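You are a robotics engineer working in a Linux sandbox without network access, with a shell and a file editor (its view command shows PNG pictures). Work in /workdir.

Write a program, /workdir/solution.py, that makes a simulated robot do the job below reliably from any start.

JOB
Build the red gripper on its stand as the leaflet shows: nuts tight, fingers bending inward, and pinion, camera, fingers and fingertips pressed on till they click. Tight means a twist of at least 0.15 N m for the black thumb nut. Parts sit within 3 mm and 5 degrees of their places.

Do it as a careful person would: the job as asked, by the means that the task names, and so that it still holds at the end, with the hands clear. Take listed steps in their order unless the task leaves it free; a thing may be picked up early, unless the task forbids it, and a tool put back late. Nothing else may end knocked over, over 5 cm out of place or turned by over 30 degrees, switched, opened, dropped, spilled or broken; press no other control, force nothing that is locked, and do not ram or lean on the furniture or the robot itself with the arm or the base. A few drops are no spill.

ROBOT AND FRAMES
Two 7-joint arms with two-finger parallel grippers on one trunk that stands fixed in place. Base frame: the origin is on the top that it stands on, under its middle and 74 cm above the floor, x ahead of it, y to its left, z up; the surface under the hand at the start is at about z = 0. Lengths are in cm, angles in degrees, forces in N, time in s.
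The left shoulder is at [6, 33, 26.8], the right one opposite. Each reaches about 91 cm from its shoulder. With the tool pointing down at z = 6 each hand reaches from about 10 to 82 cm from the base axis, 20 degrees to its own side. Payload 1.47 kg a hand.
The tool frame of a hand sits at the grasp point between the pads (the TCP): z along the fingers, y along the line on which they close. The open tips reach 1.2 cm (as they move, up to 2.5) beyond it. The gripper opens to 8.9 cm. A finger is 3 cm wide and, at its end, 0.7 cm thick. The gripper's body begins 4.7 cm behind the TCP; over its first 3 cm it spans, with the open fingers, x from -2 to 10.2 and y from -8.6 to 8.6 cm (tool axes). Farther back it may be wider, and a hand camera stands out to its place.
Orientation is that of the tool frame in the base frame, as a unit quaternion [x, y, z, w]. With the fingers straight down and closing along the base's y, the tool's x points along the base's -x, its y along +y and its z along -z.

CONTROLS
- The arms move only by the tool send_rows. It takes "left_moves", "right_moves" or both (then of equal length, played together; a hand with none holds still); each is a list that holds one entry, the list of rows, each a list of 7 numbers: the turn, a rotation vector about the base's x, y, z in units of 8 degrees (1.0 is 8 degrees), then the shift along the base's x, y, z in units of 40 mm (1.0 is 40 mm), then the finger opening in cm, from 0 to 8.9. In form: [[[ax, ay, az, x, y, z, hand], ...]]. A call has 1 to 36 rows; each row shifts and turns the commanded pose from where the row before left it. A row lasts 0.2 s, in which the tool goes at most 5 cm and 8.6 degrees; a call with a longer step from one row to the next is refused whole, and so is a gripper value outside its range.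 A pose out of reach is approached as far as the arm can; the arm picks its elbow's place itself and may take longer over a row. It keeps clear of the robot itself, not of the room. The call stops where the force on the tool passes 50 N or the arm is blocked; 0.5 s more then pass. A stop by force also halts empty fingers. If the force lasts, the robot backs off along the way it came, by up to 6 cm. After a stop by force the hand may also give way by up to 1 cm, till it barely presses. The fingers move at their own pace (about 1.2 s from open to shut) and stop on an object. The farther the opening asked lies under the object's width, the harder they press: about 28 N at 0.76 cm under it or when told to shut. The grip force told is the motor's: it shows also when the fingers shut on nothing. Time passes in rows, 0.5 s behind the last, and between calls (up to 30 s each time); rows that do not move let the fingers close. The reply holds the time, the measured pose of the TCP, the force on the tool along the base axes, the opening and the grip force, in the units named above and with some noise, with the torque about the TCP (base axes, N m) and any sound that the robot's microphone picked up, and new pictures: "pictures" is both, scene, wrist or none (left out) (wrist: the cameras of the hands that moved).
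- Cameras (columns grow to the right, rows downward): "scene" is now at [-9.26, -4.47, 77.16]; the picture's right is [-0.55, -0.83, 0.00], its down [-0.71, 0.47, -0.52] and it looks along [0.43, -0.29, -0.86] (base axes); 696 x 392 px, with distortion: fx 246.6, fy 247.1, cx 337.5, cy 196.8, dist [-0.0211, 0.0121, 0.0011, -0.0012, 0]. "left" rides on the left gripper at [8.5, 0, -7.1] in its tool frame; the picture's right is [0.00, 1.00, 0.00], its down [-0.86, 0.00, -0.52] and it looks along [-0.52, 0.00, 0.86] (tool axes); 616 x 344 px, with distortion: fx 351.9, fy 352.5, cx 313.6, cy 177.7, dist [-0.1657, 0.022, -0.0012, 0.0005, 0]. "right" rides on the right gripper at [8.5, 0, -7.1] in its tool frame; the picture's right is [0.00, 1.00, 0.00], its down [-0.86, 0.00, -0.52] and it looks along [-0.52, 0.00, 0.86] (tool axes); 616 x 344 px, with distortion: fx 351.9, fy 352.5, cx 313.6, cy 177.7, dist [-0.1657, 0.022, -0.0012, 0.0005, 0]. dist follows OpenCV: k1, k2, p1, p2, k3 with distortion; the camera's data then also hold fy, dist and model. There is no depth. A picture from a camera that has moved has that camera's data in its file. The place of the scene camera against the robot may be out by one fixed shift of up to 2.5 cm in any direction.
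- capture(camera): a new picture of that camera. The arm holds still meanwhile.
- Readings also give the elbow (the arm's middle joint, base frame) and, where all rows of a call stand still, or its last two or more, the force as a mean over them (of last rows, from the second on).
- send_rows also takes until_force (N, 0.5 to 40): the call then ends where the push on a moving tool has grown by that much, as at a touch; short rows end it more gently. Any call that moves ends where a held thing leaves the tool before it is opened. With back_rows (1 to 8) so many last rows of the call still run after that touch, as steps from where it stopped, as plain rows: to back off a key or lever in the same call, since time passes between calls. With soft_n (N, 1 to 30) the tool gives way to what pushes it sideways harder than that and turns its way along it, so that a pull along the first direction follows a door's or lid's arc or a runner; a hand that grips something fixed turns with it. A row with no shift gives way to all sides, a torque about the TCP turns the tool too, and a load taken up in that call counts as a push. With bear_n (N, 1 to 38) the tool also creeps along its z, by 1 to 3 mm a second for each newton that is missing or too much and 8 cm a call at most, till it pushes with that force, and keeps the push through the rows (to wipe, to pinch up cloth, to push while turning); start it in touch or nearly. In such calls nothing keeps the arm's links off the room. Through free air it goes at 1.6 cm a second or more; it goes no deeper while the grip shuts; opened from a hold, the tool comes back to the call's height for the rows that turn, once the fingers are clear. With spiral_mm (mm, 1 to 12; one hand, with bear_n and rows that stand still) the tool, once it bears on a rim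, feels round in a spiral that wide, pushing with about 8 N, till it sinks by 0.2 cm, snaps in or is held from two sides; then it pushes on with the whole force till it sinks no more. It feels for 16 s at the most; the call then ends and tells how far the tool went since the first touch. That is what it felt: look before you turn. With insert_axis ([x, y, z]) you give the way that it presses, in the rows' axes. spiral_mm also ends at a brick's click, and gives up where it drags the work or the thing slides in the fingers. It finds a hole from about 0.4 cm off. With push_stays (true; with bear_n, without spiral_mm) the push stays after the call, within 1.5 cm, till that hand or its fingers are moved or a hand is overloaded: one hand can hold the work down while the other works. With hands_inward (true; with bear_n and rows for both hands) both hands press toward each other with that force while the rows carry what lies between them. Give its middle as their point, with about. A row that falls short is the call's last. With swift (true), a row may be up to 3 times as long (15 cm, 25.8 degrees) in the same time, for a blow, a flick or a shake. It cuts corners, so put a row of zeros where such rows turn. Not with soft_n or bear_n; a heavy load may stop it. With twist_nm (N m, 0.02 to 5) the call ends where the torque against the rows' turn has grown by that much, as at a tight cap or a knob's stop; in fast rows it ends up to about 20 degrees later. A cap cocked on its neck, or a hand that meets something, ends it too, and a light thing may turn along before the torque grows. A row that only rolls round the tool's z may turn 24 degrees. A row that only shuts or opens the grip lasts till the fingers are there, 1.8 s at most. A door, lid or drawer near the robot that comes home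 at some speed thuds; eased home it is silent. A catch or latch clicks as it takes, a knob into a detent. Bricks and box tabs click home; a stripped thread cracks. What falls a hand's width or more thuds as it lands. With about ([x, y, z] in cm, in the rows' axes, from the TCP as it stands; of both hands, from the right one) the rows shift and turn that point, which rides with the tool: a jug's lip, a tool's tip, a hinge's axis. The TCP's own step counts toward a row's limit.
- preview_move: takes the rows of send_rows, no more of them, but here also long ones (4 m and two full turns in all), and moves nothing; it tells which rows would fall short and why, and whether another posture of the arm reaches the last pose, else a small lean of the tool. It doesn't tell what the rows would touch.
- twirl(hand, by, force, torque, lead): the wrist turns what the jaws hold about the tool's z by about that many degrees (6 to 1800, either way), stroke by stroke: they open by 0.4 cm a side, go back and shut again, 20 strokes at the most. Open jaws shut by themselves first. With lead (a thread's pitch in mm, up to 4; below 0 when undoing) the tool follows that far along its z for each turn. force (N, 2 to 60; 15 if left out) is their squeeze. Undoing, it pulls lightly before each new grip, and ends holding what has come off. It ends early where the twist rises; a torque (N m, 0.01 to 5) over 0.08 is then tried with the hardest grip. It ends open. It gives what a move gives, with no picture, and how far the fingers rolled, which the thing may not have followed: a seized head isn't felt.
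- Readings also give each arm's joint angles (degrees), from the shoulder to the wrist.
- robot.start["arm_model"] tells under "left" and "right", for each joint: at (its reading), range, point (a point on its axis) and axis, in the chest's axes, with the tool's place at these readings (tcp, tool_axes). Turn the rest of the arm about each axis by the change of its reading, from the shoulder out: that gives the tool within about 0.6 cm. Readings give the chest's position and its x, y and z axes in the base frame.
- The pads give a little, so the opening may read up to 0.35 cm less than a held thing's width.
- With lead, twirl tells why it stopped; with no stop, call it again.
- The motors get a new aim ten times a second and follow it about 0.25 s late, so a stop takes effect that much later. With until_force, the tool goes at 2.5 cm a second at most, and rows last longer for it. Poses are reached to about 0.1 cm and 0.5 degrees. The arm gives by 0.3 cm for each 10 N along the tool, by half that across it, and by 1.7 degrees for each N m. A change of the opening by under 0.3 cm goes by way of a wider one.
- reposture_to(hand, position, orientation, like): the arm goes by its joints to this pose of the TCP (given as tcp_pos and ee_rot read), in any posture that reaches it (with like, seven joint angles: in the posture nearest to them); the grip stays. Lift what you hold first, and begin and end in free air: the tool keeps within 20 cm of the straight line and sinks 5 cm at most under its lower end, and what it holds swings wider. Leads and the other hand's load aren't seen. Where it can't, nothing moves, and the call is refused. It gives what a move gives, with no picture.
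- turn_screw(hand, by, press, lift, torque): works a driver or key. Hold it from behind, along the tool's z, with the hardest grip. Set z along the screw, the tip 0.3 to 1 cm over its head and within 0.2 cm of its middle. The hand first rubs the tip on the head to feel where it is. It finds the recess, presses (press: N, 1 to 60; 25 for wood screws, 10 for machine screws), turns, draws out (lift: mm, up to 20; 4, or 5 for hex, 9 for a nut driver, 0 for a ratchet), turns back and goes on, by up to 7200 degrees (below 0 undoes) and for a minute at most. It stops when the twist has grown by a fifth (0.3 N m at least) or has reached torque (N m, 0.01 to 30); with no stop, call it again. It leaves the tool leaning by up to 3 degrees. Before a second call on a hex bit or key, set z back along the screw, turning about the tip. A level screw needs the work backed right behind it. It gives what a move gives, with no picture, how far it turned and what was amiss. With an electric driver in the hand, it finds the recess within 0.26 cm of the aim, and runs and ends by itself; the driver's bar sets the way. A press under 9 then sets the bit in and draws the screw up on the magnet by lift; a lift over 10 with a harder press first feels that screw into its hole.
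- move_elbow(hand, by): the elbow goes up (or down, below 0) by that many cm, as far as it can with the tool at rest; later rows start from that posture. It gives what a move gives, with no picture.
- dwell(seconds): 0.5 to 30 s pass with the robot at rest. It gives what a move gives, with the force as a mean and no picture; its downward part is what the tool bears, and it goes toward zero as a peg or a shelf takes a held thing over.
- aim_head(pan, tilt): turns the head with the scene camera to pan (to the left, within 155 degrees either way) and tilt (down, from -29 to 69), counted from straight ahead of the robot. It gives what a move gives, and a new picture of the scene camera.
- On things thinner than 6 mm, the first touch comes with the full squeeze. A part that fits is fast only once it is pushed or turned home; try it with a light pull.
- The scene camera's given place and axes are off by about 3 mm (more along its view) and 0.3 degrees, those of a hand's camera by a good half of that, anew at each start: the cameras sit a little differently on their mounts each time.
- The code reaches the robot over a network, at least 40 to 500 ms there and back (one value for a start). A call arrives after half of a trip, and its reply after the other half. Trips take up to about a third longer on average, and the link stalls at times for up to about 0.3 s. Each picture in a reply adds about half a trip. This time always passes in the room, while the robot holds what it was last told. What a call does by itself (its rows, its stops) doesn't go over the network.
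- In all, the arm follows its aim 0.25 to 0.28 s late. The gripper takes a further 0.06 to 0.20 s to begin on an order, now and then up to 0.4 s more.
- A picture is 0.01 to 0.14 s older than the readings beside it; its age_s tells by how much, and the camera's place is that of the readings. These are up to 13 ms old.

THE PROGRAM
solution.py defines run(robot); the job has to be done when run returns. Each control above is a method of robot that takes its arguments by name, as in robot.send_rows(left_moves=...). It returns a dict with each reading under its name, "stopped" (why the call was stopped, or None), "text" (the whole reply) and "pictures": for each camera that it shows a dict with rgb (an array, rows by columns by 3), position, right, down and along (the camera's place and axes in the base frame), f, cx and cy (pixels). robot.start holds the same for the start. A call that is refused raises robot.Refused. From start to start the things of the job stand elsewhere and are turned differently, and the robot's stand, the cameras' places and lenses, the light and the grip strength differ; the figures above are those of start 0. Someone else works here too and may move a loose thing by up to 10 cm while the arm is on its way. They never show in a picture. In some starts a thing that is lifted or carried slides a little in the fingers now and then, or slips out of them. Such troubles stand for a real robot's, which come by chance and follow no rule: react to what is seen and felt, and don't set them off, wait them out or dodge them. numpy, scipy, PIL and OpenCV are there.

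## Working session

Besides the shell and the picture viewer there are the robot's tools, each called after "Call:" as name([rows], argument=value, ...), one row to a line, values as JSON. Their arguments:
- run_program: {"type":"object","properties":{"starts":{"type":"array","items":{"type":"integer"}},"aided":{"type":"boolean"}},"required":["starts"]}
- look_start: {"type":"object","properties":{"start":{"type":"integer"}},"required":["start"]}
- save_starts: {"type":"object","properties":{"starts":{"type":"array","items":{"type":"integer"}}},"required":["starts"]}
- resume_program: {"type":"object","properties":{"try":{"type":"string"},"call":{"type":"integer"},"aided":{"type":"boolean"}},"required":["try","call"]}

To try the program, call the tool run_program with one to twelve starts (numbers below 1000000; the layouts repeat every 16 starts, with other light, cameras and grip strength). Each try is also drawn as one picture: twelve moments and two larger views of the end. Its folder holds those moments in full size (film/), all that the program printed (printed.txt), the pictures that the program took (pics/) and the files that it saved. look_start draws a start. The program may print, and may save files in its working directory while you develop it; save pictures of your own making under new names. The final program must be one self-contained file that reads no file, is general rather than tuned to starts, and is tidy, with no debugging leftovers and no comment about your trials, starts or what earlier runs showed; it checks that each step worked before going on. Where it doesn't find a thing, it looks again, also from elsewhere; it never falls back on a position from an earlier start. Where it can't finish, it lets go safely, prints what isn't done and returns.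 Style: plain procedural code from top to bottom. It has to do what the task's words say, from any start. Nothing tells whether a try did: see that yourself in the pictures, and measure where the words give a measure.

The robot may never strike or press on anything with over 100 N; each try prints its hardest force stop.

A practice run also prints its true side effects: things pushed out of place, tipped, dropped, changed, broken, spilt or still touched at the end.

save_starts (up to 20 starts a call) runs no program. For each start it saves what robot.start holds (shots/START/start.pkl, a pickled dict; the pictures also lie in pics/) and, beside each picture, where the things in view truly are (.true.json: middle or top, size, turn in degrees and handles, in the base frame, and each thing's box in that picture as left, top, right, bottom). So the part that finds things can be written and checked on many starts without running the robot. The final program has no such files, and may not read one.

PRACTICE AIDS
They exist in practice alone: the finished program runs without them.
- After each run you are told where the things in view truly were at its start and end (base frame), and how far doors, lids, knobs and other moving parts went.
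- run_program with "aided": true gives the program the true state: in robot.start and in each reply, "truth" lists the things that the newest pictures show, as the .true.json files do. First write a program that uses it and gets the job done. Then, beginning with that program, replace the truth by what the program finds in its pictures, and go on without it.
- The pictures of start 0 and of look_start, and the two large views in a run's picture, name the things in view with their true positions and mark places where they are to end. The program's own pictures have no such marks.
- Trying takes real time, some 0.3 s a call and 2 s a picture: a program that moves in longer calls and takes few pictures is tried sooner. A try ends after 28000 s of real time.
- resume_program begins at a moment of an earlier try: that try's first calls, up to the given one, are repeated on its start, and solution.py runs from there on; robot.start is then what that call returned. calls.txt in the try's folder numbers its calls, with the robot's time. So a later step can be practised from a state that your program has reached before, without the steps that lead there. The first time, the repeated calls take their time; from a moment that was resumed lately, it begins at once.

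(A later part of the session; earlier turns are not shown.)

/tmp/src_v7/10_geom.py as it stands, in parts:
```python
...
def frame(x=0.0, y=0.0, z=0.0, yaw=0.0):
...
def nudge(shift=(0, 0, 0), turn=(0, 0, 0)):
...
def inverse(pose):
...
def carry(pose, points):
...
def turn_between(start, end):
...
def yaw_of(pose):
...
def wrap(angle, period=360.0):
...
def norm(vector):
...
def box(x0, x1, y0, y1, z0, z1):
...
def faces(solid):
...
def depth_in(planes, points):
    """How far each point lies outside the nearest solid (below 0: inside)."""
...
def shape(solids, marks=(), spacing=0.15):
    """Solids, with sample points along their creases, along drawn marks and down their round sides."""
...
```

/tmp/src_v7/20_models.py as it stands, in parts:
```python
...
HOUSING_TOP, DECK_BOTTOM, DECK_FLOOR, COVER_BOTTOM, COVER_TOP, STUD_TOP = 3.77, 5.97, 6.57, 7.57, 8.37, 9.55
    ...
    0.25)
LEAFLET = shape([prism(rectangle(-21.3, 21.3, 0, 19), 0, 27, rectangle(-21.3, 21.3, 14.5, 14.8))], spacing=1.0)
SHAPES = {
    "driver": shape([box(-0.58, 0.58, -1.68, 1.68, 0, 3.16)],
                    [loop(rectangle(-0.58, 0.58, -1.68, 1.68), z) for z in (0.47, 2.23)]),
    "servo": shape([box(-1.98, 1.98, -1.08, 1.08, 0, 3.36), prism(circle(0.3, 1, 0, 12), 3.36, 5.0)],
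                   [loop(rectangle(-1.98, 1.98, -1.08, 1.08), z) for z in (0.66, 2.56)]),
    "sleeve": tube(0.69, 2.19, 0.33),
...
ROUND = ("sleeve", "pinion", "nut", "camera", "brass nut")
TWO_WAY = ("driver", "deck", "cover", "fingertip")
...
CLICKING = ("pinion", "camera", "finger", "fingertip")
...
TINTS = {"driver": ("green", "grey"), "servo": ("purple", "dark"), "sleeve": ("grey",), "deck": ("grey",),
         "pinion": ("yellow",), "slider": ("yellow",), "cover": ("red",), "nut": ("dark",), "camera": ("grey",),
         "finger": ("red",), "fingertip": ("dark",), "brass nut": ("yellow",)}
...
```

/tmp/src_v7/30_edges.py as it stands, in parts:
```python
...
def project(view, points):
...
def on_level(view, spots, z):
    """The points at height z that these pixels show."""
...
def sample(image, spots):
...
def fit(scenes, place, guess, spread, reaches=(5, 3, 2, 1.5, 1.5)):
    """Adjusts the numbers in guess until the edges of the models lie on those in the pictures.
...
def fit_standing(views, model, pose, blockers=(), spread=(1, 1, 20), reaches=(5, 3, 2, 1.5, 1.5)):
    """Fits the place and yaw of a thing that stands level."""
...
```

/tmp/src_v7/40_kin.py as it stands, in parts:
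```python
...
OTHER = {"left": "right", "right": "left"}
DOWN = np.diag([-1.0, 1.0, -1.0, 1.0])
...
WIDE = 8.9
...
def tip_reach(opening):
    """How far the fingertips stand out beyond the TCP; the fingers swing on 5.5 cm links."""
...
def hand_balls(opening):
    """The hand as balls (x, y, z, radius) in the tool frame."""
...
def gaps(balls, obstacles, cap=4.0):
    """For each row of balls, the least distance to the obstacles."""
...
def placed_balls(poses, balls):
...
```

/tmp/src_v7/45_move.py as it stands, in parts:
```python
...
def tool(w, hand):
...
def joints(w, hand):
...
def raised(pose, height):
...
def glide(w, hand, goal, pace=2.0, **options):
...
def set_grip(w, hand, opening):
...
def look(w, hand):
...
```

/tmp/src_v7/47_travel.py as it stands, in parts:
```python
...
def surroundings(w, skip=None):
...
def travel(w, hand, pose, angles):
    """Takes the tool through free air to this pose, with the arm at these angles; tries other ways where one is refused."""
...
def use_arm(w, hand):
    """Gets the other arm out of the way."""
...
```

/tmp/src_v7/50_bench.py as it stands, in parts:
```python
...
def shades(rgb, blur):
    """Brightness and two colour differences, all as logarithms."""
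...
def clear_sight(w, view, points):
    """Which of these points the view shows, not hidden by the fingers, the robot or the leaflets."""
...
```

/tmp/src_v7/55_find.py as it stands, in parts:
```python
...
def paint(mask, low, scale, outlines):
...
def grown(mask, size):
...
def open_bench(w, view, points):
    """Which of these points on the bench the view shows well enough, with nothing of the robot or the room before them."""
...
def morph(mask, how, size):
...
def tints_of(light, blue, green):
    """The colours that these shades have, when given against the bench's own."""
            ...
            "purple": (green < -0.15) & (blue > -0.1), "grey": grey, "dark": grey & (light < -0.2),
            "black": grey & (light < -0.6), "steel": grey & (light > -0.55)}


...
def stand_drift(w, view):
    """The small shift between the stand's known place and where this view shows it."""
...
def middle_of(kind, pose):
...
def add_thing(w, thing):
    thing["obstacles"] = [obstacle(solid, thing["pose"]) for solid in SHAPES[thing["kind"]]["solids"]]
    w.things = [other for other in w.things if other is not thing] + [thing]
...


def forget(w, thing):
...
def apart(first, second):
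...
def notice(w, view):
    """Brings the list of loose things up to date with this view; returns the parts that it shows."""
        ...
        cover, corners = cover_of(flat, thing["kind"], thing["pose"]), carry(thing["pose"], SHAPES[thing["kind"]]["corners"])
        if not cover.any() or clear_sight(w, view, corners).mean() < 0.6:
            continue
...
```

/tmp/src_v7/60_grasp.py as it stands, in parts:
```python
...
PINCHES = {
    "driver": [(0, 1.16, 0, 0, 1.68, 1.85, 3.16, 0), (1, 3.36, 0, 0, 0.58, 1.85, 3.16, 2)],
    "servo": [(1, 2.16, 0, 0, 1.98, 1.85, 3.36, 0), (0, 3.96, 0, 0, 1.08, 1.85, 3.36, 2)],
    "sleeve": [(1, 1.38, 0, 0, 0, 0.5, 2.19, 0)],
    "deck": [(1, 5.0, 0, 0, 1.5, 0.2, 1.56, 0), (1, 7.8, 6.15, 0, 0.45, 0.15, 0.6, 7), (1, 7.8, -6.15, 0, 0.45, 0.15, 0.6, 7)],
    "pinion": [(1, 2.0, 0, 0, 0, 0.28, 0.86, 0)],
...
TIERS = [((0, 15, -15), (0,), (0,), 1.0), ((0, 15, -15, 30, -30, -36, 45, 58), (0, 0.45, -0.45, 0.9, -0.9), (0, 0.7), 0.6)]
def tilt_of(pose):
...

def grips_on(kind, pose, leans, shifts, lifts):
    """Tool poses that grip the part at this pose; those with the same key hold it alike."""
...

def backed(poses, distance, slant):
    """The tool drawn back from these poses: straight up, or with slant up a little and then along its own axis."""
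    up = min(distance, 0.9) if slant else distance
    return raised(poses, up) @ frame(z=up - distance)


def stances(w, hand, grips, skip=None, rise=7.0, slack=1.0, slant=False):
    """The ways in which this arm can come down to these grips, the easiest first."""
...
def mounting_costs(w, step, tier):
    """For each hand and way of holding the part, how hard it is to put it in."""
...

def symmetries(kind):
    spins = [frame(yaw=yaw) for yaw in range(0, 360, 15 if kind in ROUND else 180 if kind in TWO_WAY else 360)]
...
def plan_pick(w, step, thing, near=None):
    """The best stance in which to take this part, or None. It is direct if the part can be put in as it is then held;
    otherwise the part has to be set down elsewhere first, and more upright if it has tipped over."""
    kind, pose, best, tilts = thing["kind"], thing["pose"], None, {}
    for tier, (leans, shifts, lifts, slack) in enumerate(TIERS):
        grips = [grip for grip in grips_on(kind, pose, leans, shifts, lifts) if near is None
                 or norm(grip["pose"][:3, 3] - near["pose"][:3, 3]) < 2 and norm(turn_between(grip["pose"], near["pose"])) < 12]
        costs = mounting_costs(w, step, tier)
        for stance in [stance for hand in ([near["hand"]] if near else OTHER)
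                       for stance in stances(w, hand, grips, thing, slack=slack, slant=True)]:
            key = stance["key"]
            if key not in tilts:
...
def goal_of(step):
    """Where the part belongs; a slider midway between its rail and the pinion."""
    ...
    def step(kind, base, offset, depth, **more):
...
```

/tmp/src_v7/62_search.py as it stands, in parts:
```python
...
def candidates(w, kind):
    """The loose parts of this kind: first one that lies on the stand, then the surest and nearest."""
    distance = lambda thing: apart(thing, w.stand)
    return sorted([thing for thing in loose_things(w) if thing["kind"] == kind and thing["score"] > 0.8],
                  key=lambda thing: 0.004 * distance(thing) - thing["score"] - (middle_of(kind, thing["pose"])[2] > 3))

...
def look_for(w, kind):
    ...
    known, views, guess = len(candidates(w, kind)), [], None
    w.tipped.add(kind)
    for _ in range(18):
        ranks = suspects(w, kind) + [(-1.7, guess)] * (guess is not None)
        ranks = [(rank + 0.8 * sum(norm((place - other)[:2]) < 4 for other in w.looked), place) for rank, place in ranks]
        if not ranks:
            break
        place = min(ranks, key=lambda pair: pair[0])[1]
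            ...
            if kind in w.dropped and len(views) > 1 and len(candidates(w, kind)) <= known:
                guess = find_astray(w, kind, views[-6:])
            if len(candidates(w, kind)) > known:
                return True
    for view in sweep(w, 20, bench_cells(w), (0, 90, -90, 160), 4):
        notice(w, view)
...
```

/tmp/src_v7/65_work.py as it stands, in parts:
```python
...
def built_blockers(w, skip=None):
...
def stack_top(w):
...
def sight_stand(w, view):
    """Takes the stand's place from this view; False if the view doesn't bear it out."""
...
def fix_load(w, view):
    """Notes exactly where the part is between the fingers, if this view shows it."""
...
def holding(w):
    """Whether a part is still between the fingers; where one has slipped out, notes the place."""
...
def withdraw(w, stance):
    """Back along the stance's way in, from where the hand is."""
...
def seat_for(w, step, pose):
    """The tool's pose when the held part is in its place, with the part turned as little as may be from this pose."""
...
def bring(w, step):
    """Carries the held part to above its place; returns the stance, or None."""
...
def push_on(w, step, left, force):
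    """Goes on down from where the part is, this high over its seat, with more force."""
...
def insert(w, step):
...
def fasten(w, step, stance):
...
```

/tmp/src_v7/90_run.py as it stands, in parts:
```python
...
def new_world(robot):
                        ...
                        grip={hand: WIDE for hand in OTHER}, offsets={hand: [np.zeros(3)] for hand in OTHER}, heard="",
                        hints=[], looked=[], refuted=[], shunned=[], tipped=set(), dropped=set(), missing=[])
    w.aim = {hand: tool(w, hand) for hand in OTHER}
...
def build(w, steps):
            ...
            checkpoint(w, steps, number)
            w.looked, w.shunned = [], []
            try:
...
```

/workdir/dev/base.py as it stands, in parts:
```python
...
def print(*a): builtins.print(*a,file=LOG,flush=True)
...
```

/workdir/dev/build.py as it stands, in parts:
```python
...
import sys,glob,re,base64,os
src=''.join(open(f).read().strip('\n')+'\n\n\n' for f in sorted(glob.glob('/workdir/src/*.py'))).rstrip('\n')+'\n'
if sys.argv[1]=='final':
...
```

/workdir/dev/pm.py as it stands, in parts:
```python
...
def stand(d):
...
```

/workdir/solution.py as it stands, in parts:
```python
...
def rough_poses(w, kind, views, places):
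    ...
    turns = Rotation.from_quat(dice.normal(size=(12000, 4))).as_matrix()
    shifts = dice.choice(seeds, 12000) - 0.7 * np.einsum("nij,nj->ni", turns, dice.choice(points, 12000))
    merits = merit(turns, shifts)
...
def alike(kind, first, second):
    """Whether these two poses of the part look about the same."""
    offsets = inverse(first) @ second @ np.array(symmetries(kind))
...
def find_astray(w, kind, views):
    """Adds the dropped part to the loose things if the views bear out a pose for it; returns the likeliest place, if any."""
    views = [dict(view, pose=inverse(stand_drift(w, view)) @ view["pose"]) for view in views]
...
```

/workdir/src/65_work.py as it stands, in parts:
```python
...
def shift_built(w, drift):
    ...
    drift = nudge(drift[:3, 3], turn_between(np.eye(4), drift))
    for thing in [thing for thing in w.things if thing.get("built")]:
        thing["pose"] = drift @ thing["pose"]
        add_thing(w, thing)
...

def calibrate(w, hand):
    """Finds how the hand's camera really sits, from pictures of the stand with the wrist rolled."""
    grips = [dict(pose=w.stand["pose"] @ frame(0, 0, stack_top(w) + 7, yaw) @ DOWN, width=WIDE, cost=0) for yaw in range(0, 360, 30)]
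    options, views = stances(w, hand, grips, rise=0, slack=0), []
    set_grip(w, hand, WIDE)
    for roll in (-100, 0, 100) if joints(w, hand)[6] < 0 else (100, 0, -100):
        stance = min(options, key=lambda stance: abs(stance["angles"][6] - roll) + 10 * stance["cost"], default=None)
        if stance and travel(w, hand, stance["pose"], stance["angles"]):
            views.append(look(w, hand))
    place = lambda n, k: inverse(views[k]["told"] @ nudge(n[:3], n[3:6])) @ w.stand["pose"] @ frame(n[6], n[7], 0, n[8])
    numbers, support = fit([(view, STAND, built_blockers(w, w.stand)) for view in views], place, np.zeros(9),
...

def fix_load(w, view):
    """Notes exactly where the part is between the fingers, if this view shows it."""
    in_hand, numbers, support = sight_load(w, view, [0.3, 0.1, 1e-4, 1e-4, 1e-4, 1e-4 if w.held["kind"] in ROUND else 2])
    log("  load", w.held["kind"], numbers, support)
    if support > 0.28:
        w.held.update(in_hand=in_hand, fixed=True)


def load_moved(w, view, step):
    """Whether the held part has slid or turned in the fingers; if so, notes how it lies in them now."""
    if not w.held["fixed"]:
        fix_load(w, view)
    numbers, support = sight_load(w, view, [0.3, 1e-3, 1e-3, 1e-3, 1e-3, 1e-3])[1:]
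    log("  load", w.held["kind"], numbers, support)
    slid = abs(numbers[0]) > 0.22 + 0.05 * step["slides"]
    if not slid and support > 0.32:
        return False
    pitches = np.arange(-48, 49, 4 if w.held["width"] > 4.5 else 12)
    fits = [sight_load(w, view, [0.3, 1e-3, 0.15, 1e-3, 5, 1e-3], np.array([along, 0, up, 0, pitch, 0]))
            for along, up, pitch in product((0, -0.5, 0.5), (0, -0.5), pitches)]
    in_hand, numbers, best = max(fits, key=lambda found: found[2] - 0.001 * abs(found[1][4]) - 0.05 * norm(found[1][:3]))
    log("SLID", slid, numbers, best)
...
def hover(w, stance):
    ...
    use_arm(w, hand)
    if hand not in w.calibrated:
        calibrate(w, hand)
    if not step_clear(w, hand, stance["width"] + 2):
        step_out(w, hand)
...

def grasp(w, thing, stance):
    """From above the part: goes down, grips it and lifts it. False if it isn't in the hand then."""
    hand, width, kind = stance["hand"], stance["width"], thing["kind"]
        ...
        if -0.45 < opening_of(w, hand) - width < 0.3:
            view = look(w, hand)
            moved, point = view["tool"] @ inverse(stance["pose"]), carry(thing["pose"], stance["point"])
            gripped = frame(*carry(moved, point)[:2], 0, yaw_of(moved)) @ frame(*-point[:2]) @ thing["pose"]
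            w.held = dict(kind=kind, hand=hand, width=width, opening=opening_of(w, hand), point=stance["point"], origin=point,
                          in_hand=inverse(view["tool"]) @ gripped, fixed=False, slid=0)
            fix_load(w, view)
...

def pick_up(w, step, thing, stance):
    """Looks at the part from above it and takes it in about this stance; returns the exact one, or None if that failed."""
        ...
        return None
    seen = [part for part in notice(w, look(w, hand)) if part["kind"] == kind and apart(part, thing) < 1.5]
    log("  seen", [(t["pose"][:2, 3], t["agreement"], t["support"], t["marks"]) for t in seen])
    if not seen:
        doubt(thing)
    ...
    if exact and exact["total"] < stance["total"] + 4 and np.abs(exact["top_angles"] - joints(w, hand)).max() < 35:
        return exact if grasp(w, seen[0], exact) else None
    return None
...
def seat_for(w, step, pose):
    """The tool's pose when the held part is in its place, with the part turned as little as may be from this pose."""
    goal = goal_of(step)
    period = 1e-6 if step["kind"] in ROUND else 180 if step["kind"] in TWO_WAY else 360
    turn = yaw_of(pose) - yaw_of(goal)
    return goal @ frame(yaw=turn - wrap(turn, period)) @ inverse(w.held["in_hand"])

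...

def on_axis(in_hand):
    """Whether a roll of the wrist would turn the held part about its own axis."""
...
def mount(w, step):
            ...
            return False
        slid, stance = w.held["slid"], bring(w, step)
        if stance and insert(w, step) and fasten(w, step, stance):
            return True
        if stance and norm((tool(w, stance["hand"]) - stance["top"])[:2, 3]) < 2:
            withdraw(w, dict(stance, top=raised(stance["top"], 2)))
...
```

```bash
cd /workdir && cat > src/61_astray.py <<'EOF'
# ---------------------------------------------------------------- finding a dropped part, however it lies

def compare(view, earlier):
    """Notes in the view what has changed since an earlier picture from the same place."""
    now, (height, width) = view["tone"], view["tone"].shape[:2]
    points = on_level(dict(view, pose=view["told"]), np.dstack(np.meshgrid(np.arange(width), np.arange(height))), HOUSING_TOP)
    spots = project(dict(earlier, pose=earlier["told"]), points).reshape(height, width, 2)
    spots += cv2.phaseCorrelate(now.sum(2), sample(earlier["tone"], spots).sum(2), cv2.createHanningWindow((width, height), cv2.CV_32F))[0]
    then = sample(earlier["tone"], spots)
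    then *= np.median(now / then, axis=(0, 1))
    excess = norm(np.maximum(0, np.maximum(now - cv2.dilate(then, np.ones((3, 3))), cv2.erode(then, np.ones((3, 3))) - now)))
    view["changed"] = morph(morph(cv2.GaussianBlur(excess, (0, 0), 1) > 0.45, cv2.MORPH_OPEN, 3), cv2.MORPH_CLOSE, 5)
    view["news"] = (now - then) * cv2.GaussianBlur(np.float32(grown(view["changed"], 5)), (0, 0), 1.5)[..., None]
    return view


def known_scene(w, view):
    """For each pixel: how far off the nearest known surface is, the number of its thing (-1: none), and if it counts."""
    (height, width), eye = view["tone"].shape[:2], view["pose"][:3, 3]
    ground = on_level(view, np.dstack(np.meshgrid(np.arange(0.5, width, 2), np.arange(0.5, height, 2))), 0)
    reach, owner = norm(ground - eye), np.full(len(ground), -1)
    rays = (ground - eye) / reach[:, None]
    for number, thing in enumerate(w.things):
        for solid in thing["obstacles"]:
            near = np.flatnonzero(norm(np.cross(rays, (solid["low"] + solid["high"]) / 2 - eye)) < norm(solid["high"] - solid["low"]) / 2)
            slopes = rays[near] @ solid["planes"][:, :3].T + 1e-9
            cuts = -(solid["planes"] @ [*eye, 1]) / slopes
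            first = np.where(slopes < 0, cuts, 0).max(1)
            hit = first < np.minimum(np.where(slopes > 0, cuts, 999).min(1), reach[near])
            reach[near[hit]], owner[near[hit]] = first[hit], number
    spread = lambda layer: layer.reshape(-1, (width + 1) // 2).repeat(2, 0).repeat(2, 1)[:height, :width]
    stripe = np.abs(carry(inverse(w.bench), ground)[:, 1] - w.stripe) < 1.2
    return spread(reach), spread(owner), spread(stripe), spread(open_bench(w, view, ground))


def weigh(w, view, kind):
    """Notes in the view which pixels may show the dropped part, and for each a vote for or against it."""
    light, blue, green = np.moveaxis(shades(view["rgb"], 0.8) - w.bench_shade[view["hand"]], -1, 0)
    tints, (reach, owner, stripe, counts) = tints_of(light, blue, green), known_scene(w, view)
    tinted = lambda kind: np.any([tints[name] for name in TINTS[kind]], axis=0)
    bare = (np.abs(blue) < 0.11) & (np.abs(green) < 0.1) & (np.abs(light + 0.1) < 0.4) & (owner < 0)
    if "changed" in view:
        foreign, against = view["changed"] & ~bare, bare | ~view["changed"] & ~tinted(kind)
    else:
        known = bare | (np.abs(blue) < 0.07) & (np.abs(green) < 0.1) & (np.abs(light + 0.5) < 0.5) | stripe & tints["yellow"]
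        for number, thing in enumerate(w.things):
            known |= grown(owner == number, 3) & (thing.get("built") or tinted(thing["kind"]))
        foreign, against = morph(tinted(kind) & ~known, cv2.MORPH_OPEN, 3), bare
    slope = norm(np.dstack(np.gradient(view.get("news", view["tone"]), axis=(0, 1))))
    votes = foreign * (0.5 + 0.5 * tinted(kind)) - against + 1.5 * grown(foreign, 2) * slope ** 2 / (slope ** 2 + 0.15)
    votes = np.pad(cv2.GaussianBlur(np.float32(votes * counts), (0, 0), 1.2)[1:-1, 1:-1], 1)
    return dict(view, foreign=foreign & counts, votes=np.dstack([votes, np.float32(reach)]))


def votes_for(views, points):
    total = -9.0 * (points[..., 2] < -0.15)
    for view in views:
        vote, reach = np.moveaxis(sample(view["votes"], project(view, points)), -1, 0)
        total += vote * (norm(points - view["pose"][:3, 3]) < reach + 0.3)
    return total


def rough_poses(w, kind, views, places):
    """Poses near these places at which the part gets the most votes from the views, the best first."""
    dice = np.random.default_rng(0)
    spots = dice.choice(places, (400, 500)) * [1, 1, 0] + dice.uniform([-16, -16, 0], [16, 16, stack_top(w) + 3], (400, 500, 3))
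    order = np.argsort(-votes_for(views, spots).ravel() * dice.uniform(0.7, 1, 200000))
    seeds, middle = spots.reshape(-1, 3)[order[:100 + len(SHAPES[kind]["points"]) // 2]], middle_of(kind, np.eye(4))
    points = dice.choice(SHAPES[kind]["points"], 80) - middle
    merit = lambda turns, shifts: votes_for(views, points @ turns.transpose(0, 2, 1) + shifts[:, None]).mean(1)
    turns = Rotation.from_quat(dice.normal(size=(12000, 4))).as_matrix()
    shifts = dice.choice(seeds, 12000) - 0.7 * np.einsum("nij,nj->ni", turns, dice.choice(points, 12000))
    merits = merit(turns, shifts)
    for size in np.geomspace(1, 0.1, 150):
        best = np.argsort(-merits)[:int(300 + 1200 * size ** 3)]
        turns, shifts, merits = turns[best], shifts[best], merits[best]
        new_turns = Rotation.from_rotvec(dice.normal(size=shifts.shape) * 0.2 * size).as_matrix() @ turns
        new_shifts = shifts + dice.normal(size=shifts.shape) * size * (0.2 + 0.06 * norm(points).max())
        new_merits = merit(new_turns, new_shifts)
        better = new_merits > merits
        turns[better], shifts[better], merits[better] = new_turns[better], new_shifts[better], new_merits[better]
    kept = []
    for k in np.argsort(-merits):
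        pose = nudge(shifts[k] - turns[k] @ middle)
        pose[:3, :3] = turns[k]
        if merits[k] > max(0.4, 0.6 * merits.max()) and len(kept) < 30 and not any(alike(kind, pose, other) for other in kept):
            kept.append(pose)
    return kept


def alike(kind, first, second):
    """Whether these two poses of the part look about the same."""
    offsets = inverse(first) @ second @ np.array(symmetries(kind))
    turned = np.trace(offsets[:, :3, :3], axis1=1, axis2=2).max() < 1 + 2 * np.cos(np.radians(20))
    return not turned and norm(middle_of(kind, first) - middle_of(kind, second)) < 0.8


def fit_freely(w, views, kind, pose):
    """Fits all six freedoms of a part to the views; each of them may be a little out."""
    middle, backs = nudge(middle_of(kind, pose)), [inverse(view["pose"]) for view in views]
    placed = lambda n: middle @ nudge(n[:3], n[3:6]) @ inverse(middle) @ pose
    blockers = [(SHAPES[thing["kind"]]["planes"], thing["pose"]) for thing in w.things if norm(thing["pose"][:2, 3] - pose[:2, 3]) < 18]
    numbers, support = fit([(dict(view, tone=view.get("news", view["tone"])), SHAPES[kind], blockers) for view in views],
                           lambda n, k: nudge((*n[6 + 2 * k:8 + 2 * k], 0)) @ backs[k] @ placed(n), np.zeros(6 + 2 * len(views)),
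                           [0.5] * 3 + [15] * 3 + [0.03] * 2 * len(views), (8, 6, 4, 3, 2, 1.5))
    return placed(numbers), support


def credit(w, views, kind, pose):
    """How well a pose of the part goes with the votes, the foreign pixels around it and the room that is there."""
    points, shown, around = carry(pose, SHAPES[kind]["points"]), 0, 1
    for view in views:
        outlines = [project(view, carry(pose, solid.reshape(-1, 3))) for solid in SHAPES[kind]["solids"]]
        cover = paint(np.zeros(view["foreign"].shape, np.uint8), 0, 1, outlines)
        shown, around = shown + (view["foreign"] & grown(cover, 1)).sum(), around + (view["foreign"] & grown(cover, 14)).sum()
    inside = depth_in([solid["planes"] for thing in w.things for solid in thing["obstacles"]], points) < -0.15
    inside &= depth_in(POCKETS, carry(inverse(w.stand["pose"]), points)) > 0.15
    return 0.1 * votes_for(views, points).mean() / len(views) + 0.4 * shown / around - 2 * (inside | (points[:, 2] < -0.2)).mean()


def find_astray(w, kind, views, places):
    """Adds the dropped part to the loose things if the views bear out a pose for it; returns the likeliest place, if any."""
    views = [weigh(w, dict(view, pose=inverse(stand_drift(w, view)) @ view["pose"]), kind) for view in views]
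    fits = [fit_freely(w, views, kind, pose) for pose in rough_poses(w, kind, views, places)]
    if not fits:
        return None
    score, pose = max(((support + credit(w, views, kind, pose), pose) for pose, support in fits), key=lambda pair: pair[0])
    pose = min(pose @ np.array(symmetries(kind)), key=tilt_of)
    witnesses = sum(clear_sight(w, view, carry(pose, SHAPES[kind]["corners"])).mean() > 0.5 for view in views)
    log("  astray?", kind, middle_of(kind, pose), pose[:3, 2], score, credit(w, views, kind, pose), witnesses, len(fits))
    if (score > 0.7 and witnesses > 1) if "changed" in views[0] else (score > 0.9 and witnesses > 2):
        add_thing(w, dict(kind=kind, pose=pose, score=1.3, scores={}, merit=9, sharpness=12, perched=True))
    return middle_of(kind, pose)


def check_stand(w, kind):
    """Takes the pictures of the stand over again, and looks for a dropped part in what has changed."""
    views = []
    for earlier in w.before:
        use_arm(w, earlier["hand"])
        view = look_from(w, earlier["stance"])
        if view:
            views.append(compare(view, earlier))
    if len(views) > 1:
        find_astray(w, kind, views, [w.stand["pose"][:3, 3]])
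    return views
EOF
cat > /tmp/e5.py <<'EOF'
exec(open('/workdir/dev/ed.py').read())
import re
G='60_grasp.py'
s=open('/workdir/src/'+G).read(); o=open('/tmp/src_v6/'+G).read()
a,b=s.index('def grips_on'),s.index('def backed')
s=s[:a]+o[o.index('def grips_on'):o.index('def backed')]+'''def face_pairs(kind, pose):
    """Each pair of parallel faces on a part: a frame between them with y across, the width, and points of their common patch."""
    for solid, axis in product(SHAPES[kind]["solids"], (0, 2) if kind in ROUND else (0, 1, 2)):
        low, high = solid.min((0, 1)), solid.max((0, 1))
        across, width = np.eye(3)[axis], (high - low)[axis]
        points = np.array(list(product(*np.linspace(low, high, 15)[1:-1].T))) * (1 - across) + across * (low + high) / 2
        points = np.unique(points[np.maximum(*[depth_in([faces(solid)], points + side * width * across) for side in (0.5, -0.5)]) < 0.01], axis=0)
        for spin in range(0, 180, 30) if kind in ROUND and not axis else (0,):
            if 0.55 < width < 8 and len(points) > 8 and np.ptp(points, axis=0).max() > 0.5:
                middle = nudge(points.mean(0), [(0, 0, 90), (0, 0, 0), (90, 0, 0)][axis])
                yield pose @ frame(yaw=spin) @ middle, width, carry(inverse(middle), points)


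def free_grips(w, thing):
    """Tool poses that grip a part however it lies, with room for the fingers to go in and for the hand to go straight up."""
    kind, back, grips = thing["kind"], inverse(thing["pose"]), []
    for middle, width, patch in face_pairs(kind, thing["pose"]):
        found, tip = [], tip_reach(width)
        for roll, turn in product(range(0, 360, 15), (0, 180)):
            turned = nudge(turn=(0, roll, 0)) @ frame(yaw=turn)
            points, lean = carry(inverse(turned), patch), 180 - tilt_of(middle @ turned)
            for share, bite in product((0, 0.5, -0.5, 1, -1), (0.4, 0.8, 1.3)) if lean < 64 else ():
                shift = share * (np.abs(points[:, 0]).max() + 0.5)
                depths = points[np.abs(points[:, 0] - shift) < 1.3, 2]
                if len(depths) and bite < np.ptp(depths) + 0.5:
                    pose = middle @ turned @ frame(shift, 0, depths.min() + bite - tip)
                    lever = norm((carry(pose, [0, 0, tip - bite]) - middle_of(kind, thing["pose"]))[:2])
                    found.append(dict(pose=pose, width=width, point=carry(back, middle[:3, 3]), key=(len(grips), len(found)),
                                      cost=3 + lean / 8 + 1 / bite + 2 * abs(share) + 0.5 * lever))
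        poses = np.array([grip["pose"] for grip in found]).reshape(-1, 4, 4)
        balls, free = hand_balls(width + 0.5), np.ones(len(poses), bool)
        for distance in (0, 0.6, 1.3, 2.5, 5) if found else ():
            free &= gaps(placed_balls(backed(poses, distance, 0), balls), thing["obstacles"]) > 0.05
            placed = placed_balls(raised(poses, distance), balls)
            free &= (gaps(placed, surroundings(w, thing)) > 0.08) & ((placed[..., 2] - placed[..., 3]).min(1) > 0.1)
        grips += [grip for grip, clear in zip(found, free) if clear]
    return sorted(grips, key=lambda grip: grip["cost"])[:800]


'''+s[b:]
s=s.replace('''def backed(poses, distance, slant):
    """The tool drawn back from these poses: straight up, or with slant up a little and then along its own axis."""
    up = min(distance, 0.9) if slant else distance
''','''def backed(poses, distance, plumb):
    """The tool drawn back from these poses: straight up as far as plumb, and then along its own axis."""
    up = min(distance, plumb)
''').replace('slant=False','plumb=np.inf').replace('slant=True','plumb=0.9').replace('slant','plumb')
s=s.replace('''    kind, pose, best, tilts = thing["kind"], thing["pose"], None, {}
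    for tier, (leans, shifts, lifts, slack) in enumerate(TIERS):
        grips = [grip for grip in grips_on(kind, pose, leans, shifts, lifts) if near is None
                 or norm(grip["pose"][:3, 3] - near["pose"][:3, 3]) < 2 and norm(turn_between(grip["pose"], near["pose"])) < 12]
        costs = mounting_costs(w, step, tier)
        for stance in [stance for hand in ([near["hand"]] if near else OTHER)
                       for stance in stances(w, hand, grips, thing, slack=slack, plumb=0.9)]:
''','''    kind, pose, best, tilts, perched = thing["kind"], thing["pose"], None, {}, thing.get("perched")
    rise = max(7, stack_top(w) + 1.5 - min(solid["low"][2] for solid in thing["obstacles"])) if perched else 7
    close = lambda grip: near is None or (norm((grip["pose"] - near["pose"])[:3, 3]) < 2 and norm(turn_between(grip["pose"], near["pose"])) < 12)
    for tier, (leans, shifts, lifts, slack) in enumerate(TIERS):
        choices = [(grips_on(kind, pose, leans, shifts, lifts), np.inf if perched else 0.9), (free_grips(w, thing) if perched and tier else [], 0)]
        costs = mounting_costs(w, step, tier)
        for stance in [stance for hand, (grips, plumb) in product([near["hand"]] if near else OTHER, choices)
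                       for stance in stances(w, hand, filter(close, grips), thing, rise, slack, plumb)]:
''')
s=s.replace('''spinning = kind in ROUND and abs(pose[2, 2]) > 0.9
''','''spinning = kind in ROUND and abs(pose[2, 2]) > 0.98
''').replace("if abs(closing[2]) > 0.2:","if abs(closing[2]) > 0.12:")
open('/workdir/src/'+G,'w').write(s)
s=open('/workdir/src/'+W).read()
s=s.replace('slant=True','plumb=0.9').replace('"slant"','"plumb"')
open('/workdir/src/'+W,'w').write(s)
sub('20_models.py','''LEAFLET = shape(''','''POCKETS = [faces(box(-3.07, 1.07, -1.17, 1.17, HOUSING_TOP - 1.4, HOUSING_TOP)), faces(box(2.93, 4.27, -1.77, 1.77, HOUSING_TOP - 1.4, HOUSING_TOP))]
LEAFLET = shape(''')
sub('55_find.py',''',
            "black": grey & (light < -0.6), "steel": grey & (light > -0.55)}''','}')
sub('55_find.py','''        if not cover.any() or clear_sight''','''        if thing.get("perched") or not cover.any() or clear_sight''')
sub(W,'''    for thing in [thing for thing in w.things if thing.get("built")]:
        thing["pose"] = drift''','''    for thing in [thing for thing in w.things if thing.get("built") or thing.get("perched")]:
        thing["pose"] = drift''')
sub(W,'''def calibrate(w, hand):
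    """Finds how the hand's camera really sits, from pictures of the stand with the wrist rolled."""
    grips = [dict(pose=w.stand["pose"] @ frame(0, 0, stack_top(w) + 7, yaw) @ DOWN, width=WIDE, cost=0) for yaw in range(0, 360, 30)]
    options, views = stances(w, hand, grips, rise=0, slack=0), []
    set_grip(w, hand, WIDE)
    for roll in (-100, 0, 100) if joints(w, hand)[6] < 0 else (100, 0, -100):
        stance = min(options, key=lambda stance: abs(stance["angles"][6] - roll) + 10 * stance["cost"], default=None)
        if stance and travel(w, hand, stance["pose"], stance["angles"]):
            views.append(look(w, hand))
''','''def look_from(w, stance):
    """A picture from this stance with the fingers wide open, or None if the arm can't get there."""
    hand = stance["hand"]
    if not travel(w, hand, stance["pose"], stance["angles"]):
        return None
    if w.grip[hand] < WIDE:
        set_grip(w, hand, WIDE)
    return dict(look(w, hand), stance=stance)


def stand_views(w, hand):
    """Pictures of the stand from above, with the wrist rolled to three sides."""
    grips = [dict(pose=w.stand["pose"] @ frame(0, 0, stack_top(w) + 8, yaw) @ DOWN, width=WIDE, cost=0) for yaw in range(0, 360, 30)]
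    options = stances(w, hand, grips, rise=0, slack=0)
    rolls = () if not options else (-115, 0, 115) if joints(w, hand)[6] < 0 else (115, 0, -115)
    chosen = [min(options, key=lambda stance: abs(stance["angles"][6] - roll) + 10 * stance["cost"]) for roll in rolls]
    return [view for view in (look_from(w, stance) for stance in chosen) if view]


def calibrate(w, hand, views):
    """Finds how the hand's camera really sits, from its pictures of the stand."""
''')
sub(W,'''    if hand not in w.calibrated:
        calibrate(w, hand)
''','''    if hand not in w.calibrated or len(w.before) < 2:
        views = stand_views(w, hand)
        w.before = views if len(w.before) < 2 else w.before
        if hand not in w.calibrated:
            calibrate(w, hand, views)
''')
sub(W,'''            fix_load(w, view)
            forget(w, thing)
        else:
            set_grip(w, hand, opening)
    if not w.held:
        w.shunned.append((hand, stance["top_angles"]))
    withdraw(w, stance)
    return holding(w)
''','''            fix_load(w, view)
            forget(w, thing)
        else:
            set_grip(w, hand, opening)
    if w.held and home:
        w.held["home"] = stance
        return True
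    w.heard = ""
    if w.held and thing.get("perched"):
        glide(w, hand, raised(w.aim[hand], stance["rise"]), 0.5, until_force=15)
        if not holding(w) or tool(w, hand)[2, 3] > stance["pose"][2, 3] + stance["rise"] - 1:
            return holding(w)
        set_grip(w, hand, opening)
        w.held = None
    if not w.held:
        w.shunned.append((hand, stance["top_angles"]))
        if thing.get("perched"):
            lose(w, thing)
    withdraw(w, stance)
    return holding(w)
''')
sub(W,'''def grasp(w, thing, stance):
    """From above the part: goes down, grips it and lifts it. False if it isn't in the hand then."""''','''def lose(w, thing):
    """Gives up the known place of a part that may have shifted."""
    forget(w, thing)
    w.hints.append((thing["kind"], middle_of(thing["kind"], thing["pose"])))
    w.missing.append(thing["kind"])


def grasp(w, thing, stance, home):
    """From above the part: goes down, grips it and, unless it is home already, lifts it. False if it isn't in the hand then."""''')
sub(W,'''def pick_up(w, step, thing, stance):''','''def lies_home(step, thing):
    """Whether a dropped part has fallen into its own place."""
    if not thing.get("perched") or thing["kind"] != step["kind"] or "base" not in step:
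        return False
    offset = inverse(goal_of(step)) @ thing["pose"]
    return (tilt_of(offset) < 7 and norm(offset[:2, 3]) < 0.25 and offset[2, 3] < step["depth"] - 0.2
            and abs(wrap(yaw_of(offset), period_of(step["kind"]))) < 6)


def sight_perched(w, view, thing):
    """Corrects the place of a dropped part by a view from above it."""
    sight_stand(w, view)
    pose, support = fit_standing([view], SHAPES[thing["kind"]], thing["pose"], built_blockers(w), (0.15, 0.15, 1), (5, 3, 2, 1.5))
    log("  perched", (pose - thing["pose"])[:2, 3], support)
    if support > 0.35:
        thing["pose"] = pose
    return add_thing(w, thing)


def pick_up(w, step, thing, stance):''')
sub(W,'''    seen = [part for part in notice(w, look(w, hand)) if part["kind"] == kind and apart(part, thing) < 1.5]
    log("  seen", [(t["pose"][:2, 3], t["agreement"], t["support"], t["marks"]) for t in seen])
''','''    view = look(w, hand)
    seen = [sight_perched(w, view, thing)] if thing.get("perched") else notice(w, view)
    seen = [part for part in seen if part["kind"] == kind and apart(part, thing) < 1.5]
    log("  seen", [(t["pose"][:2, 3], t.get("agreement"), t.get("support"), t.get("marks")) for t in seen])
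''')
sub(W,'''        return exact if grasp(w, seen[0], exact) else None''','''        return exact if grasp(w, seen[0], exact, exact["direct"] and lies_home(step, seen[0])) else None''')
sub(W,'''    goal = goal_of(step)
    period = 1e-6 if step["kind"] in ROUND else 180 if step["kind"] in TWO_WAY else 360
    turn = yaw_of(pose) - yaw_of(goal)
    return goal @ frame(yaw=turn - wrap(turn, period)) @ inverse(w.held["in_hand"])''','''    goal = goal_of(step)
    turn = yaw_of(pose) - yaw_of(goal)
    return goal @ frame(yaw=turn - wrap(turn, period_of(step["kind"]))) @ inverse(w.held["in_hand"])''')
sub(G,'''def symmetries(kind):''','''def period_of(kind):
    """The turn about its own axis after which a part looks the same again."""
    return 1e-6 if kind in ROUND else 180 if kind in TWO_WAY else 360


def symmetries(kind):''')
sub(W,'''def on_axis(in_hand):''','''def push_home(w, step):
    """Pushes a part that has fallen into its place the rest of the way; False if it won't go."""
    hand = w.held["hand"]
    left = (tool(w, hand) - seat_for(w, step, tool(w, hand) @ w.held["in_hand"]))[2, 3]
    left = push_on(w, step, max(left, 0), 12 if step["kind"] in CLICKING else 4)
    return (left <= step["slack"] or "snap" in w.heard) and holding(w)


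def on_axis(in_hand):''')
sub(W,'''        slid, stance = w.held["slid"], bring(w, step)
        if stance and insert(w, step) and fasten(w, step, stance):
            return True
''','''        slid, home = w.held["slid"], w.held.pop("home", None)
        stance = home or bring(w, step)
        if stance and (push_home(w, step) if home else insert(w, step)) and fasten(w, step, stance):
            return True
''')
sub('90_run.py','w.looked, w.shunned = [], []','w.before, w.looked, w.shunned = [], [], []')
sub('90_run.py','hints=[], looked=[]','before=[], hints=[], looked=[]')
S='62_search.py'
sub(S,'''    """The loose parts of this kind: first one that lies on the stand, then the surest and nearest."""
    distance = lambda thing: apart(thing, w.stand)
''','''    """The loose parts of this kind: first one that has been dropped, then the surest and nearest."""
''')
sub(S,'''0.004 * distance(thing) - thing["score"] - (middle_of(kind, thing["pose"])[2] > 3))''','''0.004 * apart(thing, w.stand) - thing["score"] - thing.get("perched", 0))''')
sub(S,'''    w.tipped.add(kind)
    for _ in range(18):''','''    w.tipped.add(kind)
    for view in check_stand(w, kind) if kind in w.dropped else ():
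        notice(w, view)
    for _ in range(18):
        if len(candidates(w, kind)) > known:
            return True''')
sub(S,'''                guess = find_astray(w, kind, views[-6:])
            if len(candidates(w, kind)) > known:
                return True
''','''                guess = find_astray(w, kind, views[-6:], [place for lost, place in w.hints if lost == kind])
    if len(candidates(w, kind)) > known:
        return True
''')
EOF
python3 /tmp/e5.py && python3 dev/build.py dev && cat > /tmp/t.py <<'EOF'
exec(open('/workdir/dev/t52.py').read().split("def test")[0])
w,steps,vs=setup('025_start60',0,[59,61,63]); w.shunned=[]
for kind in PINCHES: print(kind,[(round(wd,2),len(p)) for m,wd,p in face_pairs(kind,np.eye(4))])
for z,c in (((0.075,0.996,0.05),(29.38,9.438,4.372)),):
    z=np.array(z)/norm(z); x=np.array([0,0,1.]); x-=z*(x@z); x/=norm(x); P=np.eye(4); P[:3,:3]=np.c_[x,np.cross(z,x),z]; P[:3,3]=c-P[:3,:3]@middle_of('driver',np.eye(4))
    t=add_thing(w,dict(kind='driver',pose=P,perched=True)); t0=time.time(); g=free_grips(w,t); print(len(g),time.time()-t0)
    steps[0]['costs']={}; s=plan_pick(w,steps[0],t); print(time.time()-t0,{k:s[k] for k in('hand','key','width','room','total','tilt','plumb','pose')})
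EOF
python3 /tmp/t.py
```

```text
driver [(np.float64(1.16), 169), (np.float64(3.36), 169), (np.float64(3.16), 169)]
servo [(np.float64(3.96), 169), (np.float64(2.16), 169), (np.float64(3.36), 169), (np.float64(0.6), 13), (np.float64(0.6), 13), (np.float64(1.64), 145)]
sleeve [(np.float64(1.38), 13), (np.float64(1.38), 13), (np.float64(1.38), 13), (np.float64(1.38), 13), (np.float64(1.38), 13), (np.float64(1.38), 13), (np.float64(2.19), 145)]
deck [(np.float64(5.0), 169), (np.float64(0.6), 169), (np.float64(2.4), 117), (np.float64(7.8), 65), (np.float64(0.6), 161), (np.float64(2.4), 117), (np.float64(7.8), 65), (np.float64(0.6), 161), (np.float64(1.46), 13), (np.float64(1.46), 13), (np.float64(0.98), 145), (np.float64(1.46), 13), (np.float64(1.46), 13), (np.float64(0.98), 145), (np.float64(1.46), 13), (np.float64(1.46), 13), (np.float64(0.98), 145), (np.float64(1.46), 13), (np.float64(1.46), 13), (np.float64(0.98), 145), (np.float64(0.96), 169), (np.float64(0.96), 169)]
pinion [(np.float64(1.92), 13), (np.float64(1.92), 13), (np.float64(1.92), 13), (np.float64(1.92), 13), (np.float64(1.92), 13), (np.float64(1.92), 13), (np.float64(0.86), 145)]
slider [(np.float64(1.9), 169), (np.float64(2.9), 169), (np.float64(0.86), 169), (np.float64(4.65), 169), (np.float64(1.14), 169), (np.float64(0.86), 169), (np.float64(1.18), 169), (np.float64(1.18), 169), (np.float64(2.16), 169)]
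cover [(np.float64(5.0), 169), (np.float64(0.79), 169), (np.float64(2.4), 117), (np.float64(7.8), 65), (np.float64(0.79), 161), (np.float64(2.4), 117), (np.float64(7.8), 65), (np.float64(0.79), 161), (np.float64(0.78), 13), (np.float64(0.78), 13), (np.float64(0.64), 149)]
nut [(np.float64(1.12), 39), (np.float64(1.12), 39), (np.float64(1.12), 39), (np.float64(1.12), 39), (np.float64(1.12), 39), (np.float64(1.12), 39), (np.float64(0.81), 149), (np.float64(2.0), 13), (np.float64(2.0), 13), (np.float64(2.0), 13), (np.float64(2.0), 13), (np.float64(2.0), 13), (np.float64(2.0), 13), (np.float64(1.15), 145)]
camera [(np.float64(2.14), 13), (np.float64(2.14), 13), (np.float64(2.14), 13), (np.float64(2.14), 13), (np.float64(2.14), 13), (np.float64(2.14), 13), (np.float64(1.32), 145)]
finger [(np.float64(2.16), 169), (np.float64(2.16), 169), (np.float64(1.77), 169), (np.float64(2.6), 22), (np.float64(0.78), 169), (np.float64(1.36), 169), (np.float64(1.33), 169)]
fingertip [(np.float64(1.48), 169), (np.float64(2.06), 169), (np.float64(1.98), 169)]
126 0.39929819107055664
1.4732494354248047 {'hand': 'right', 'key': (0, 61), 'width': np.float64(3.36), 'room': np.float64(0.31632525160429364), 'total': np.float64(26.49486104281636), 'tilt': np.float64(0.0), 'plumb': 0, 'pose': array([[ 0.067,  0.997, -0.034, 29.475],
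       [ 0.887, -0.075, -0.455, 10.699],
       [-0.456,  0.   , -0.89 ,  6.839],
       [ 0.   ,  0.   ,  0.   ,  1.   ]])}
```

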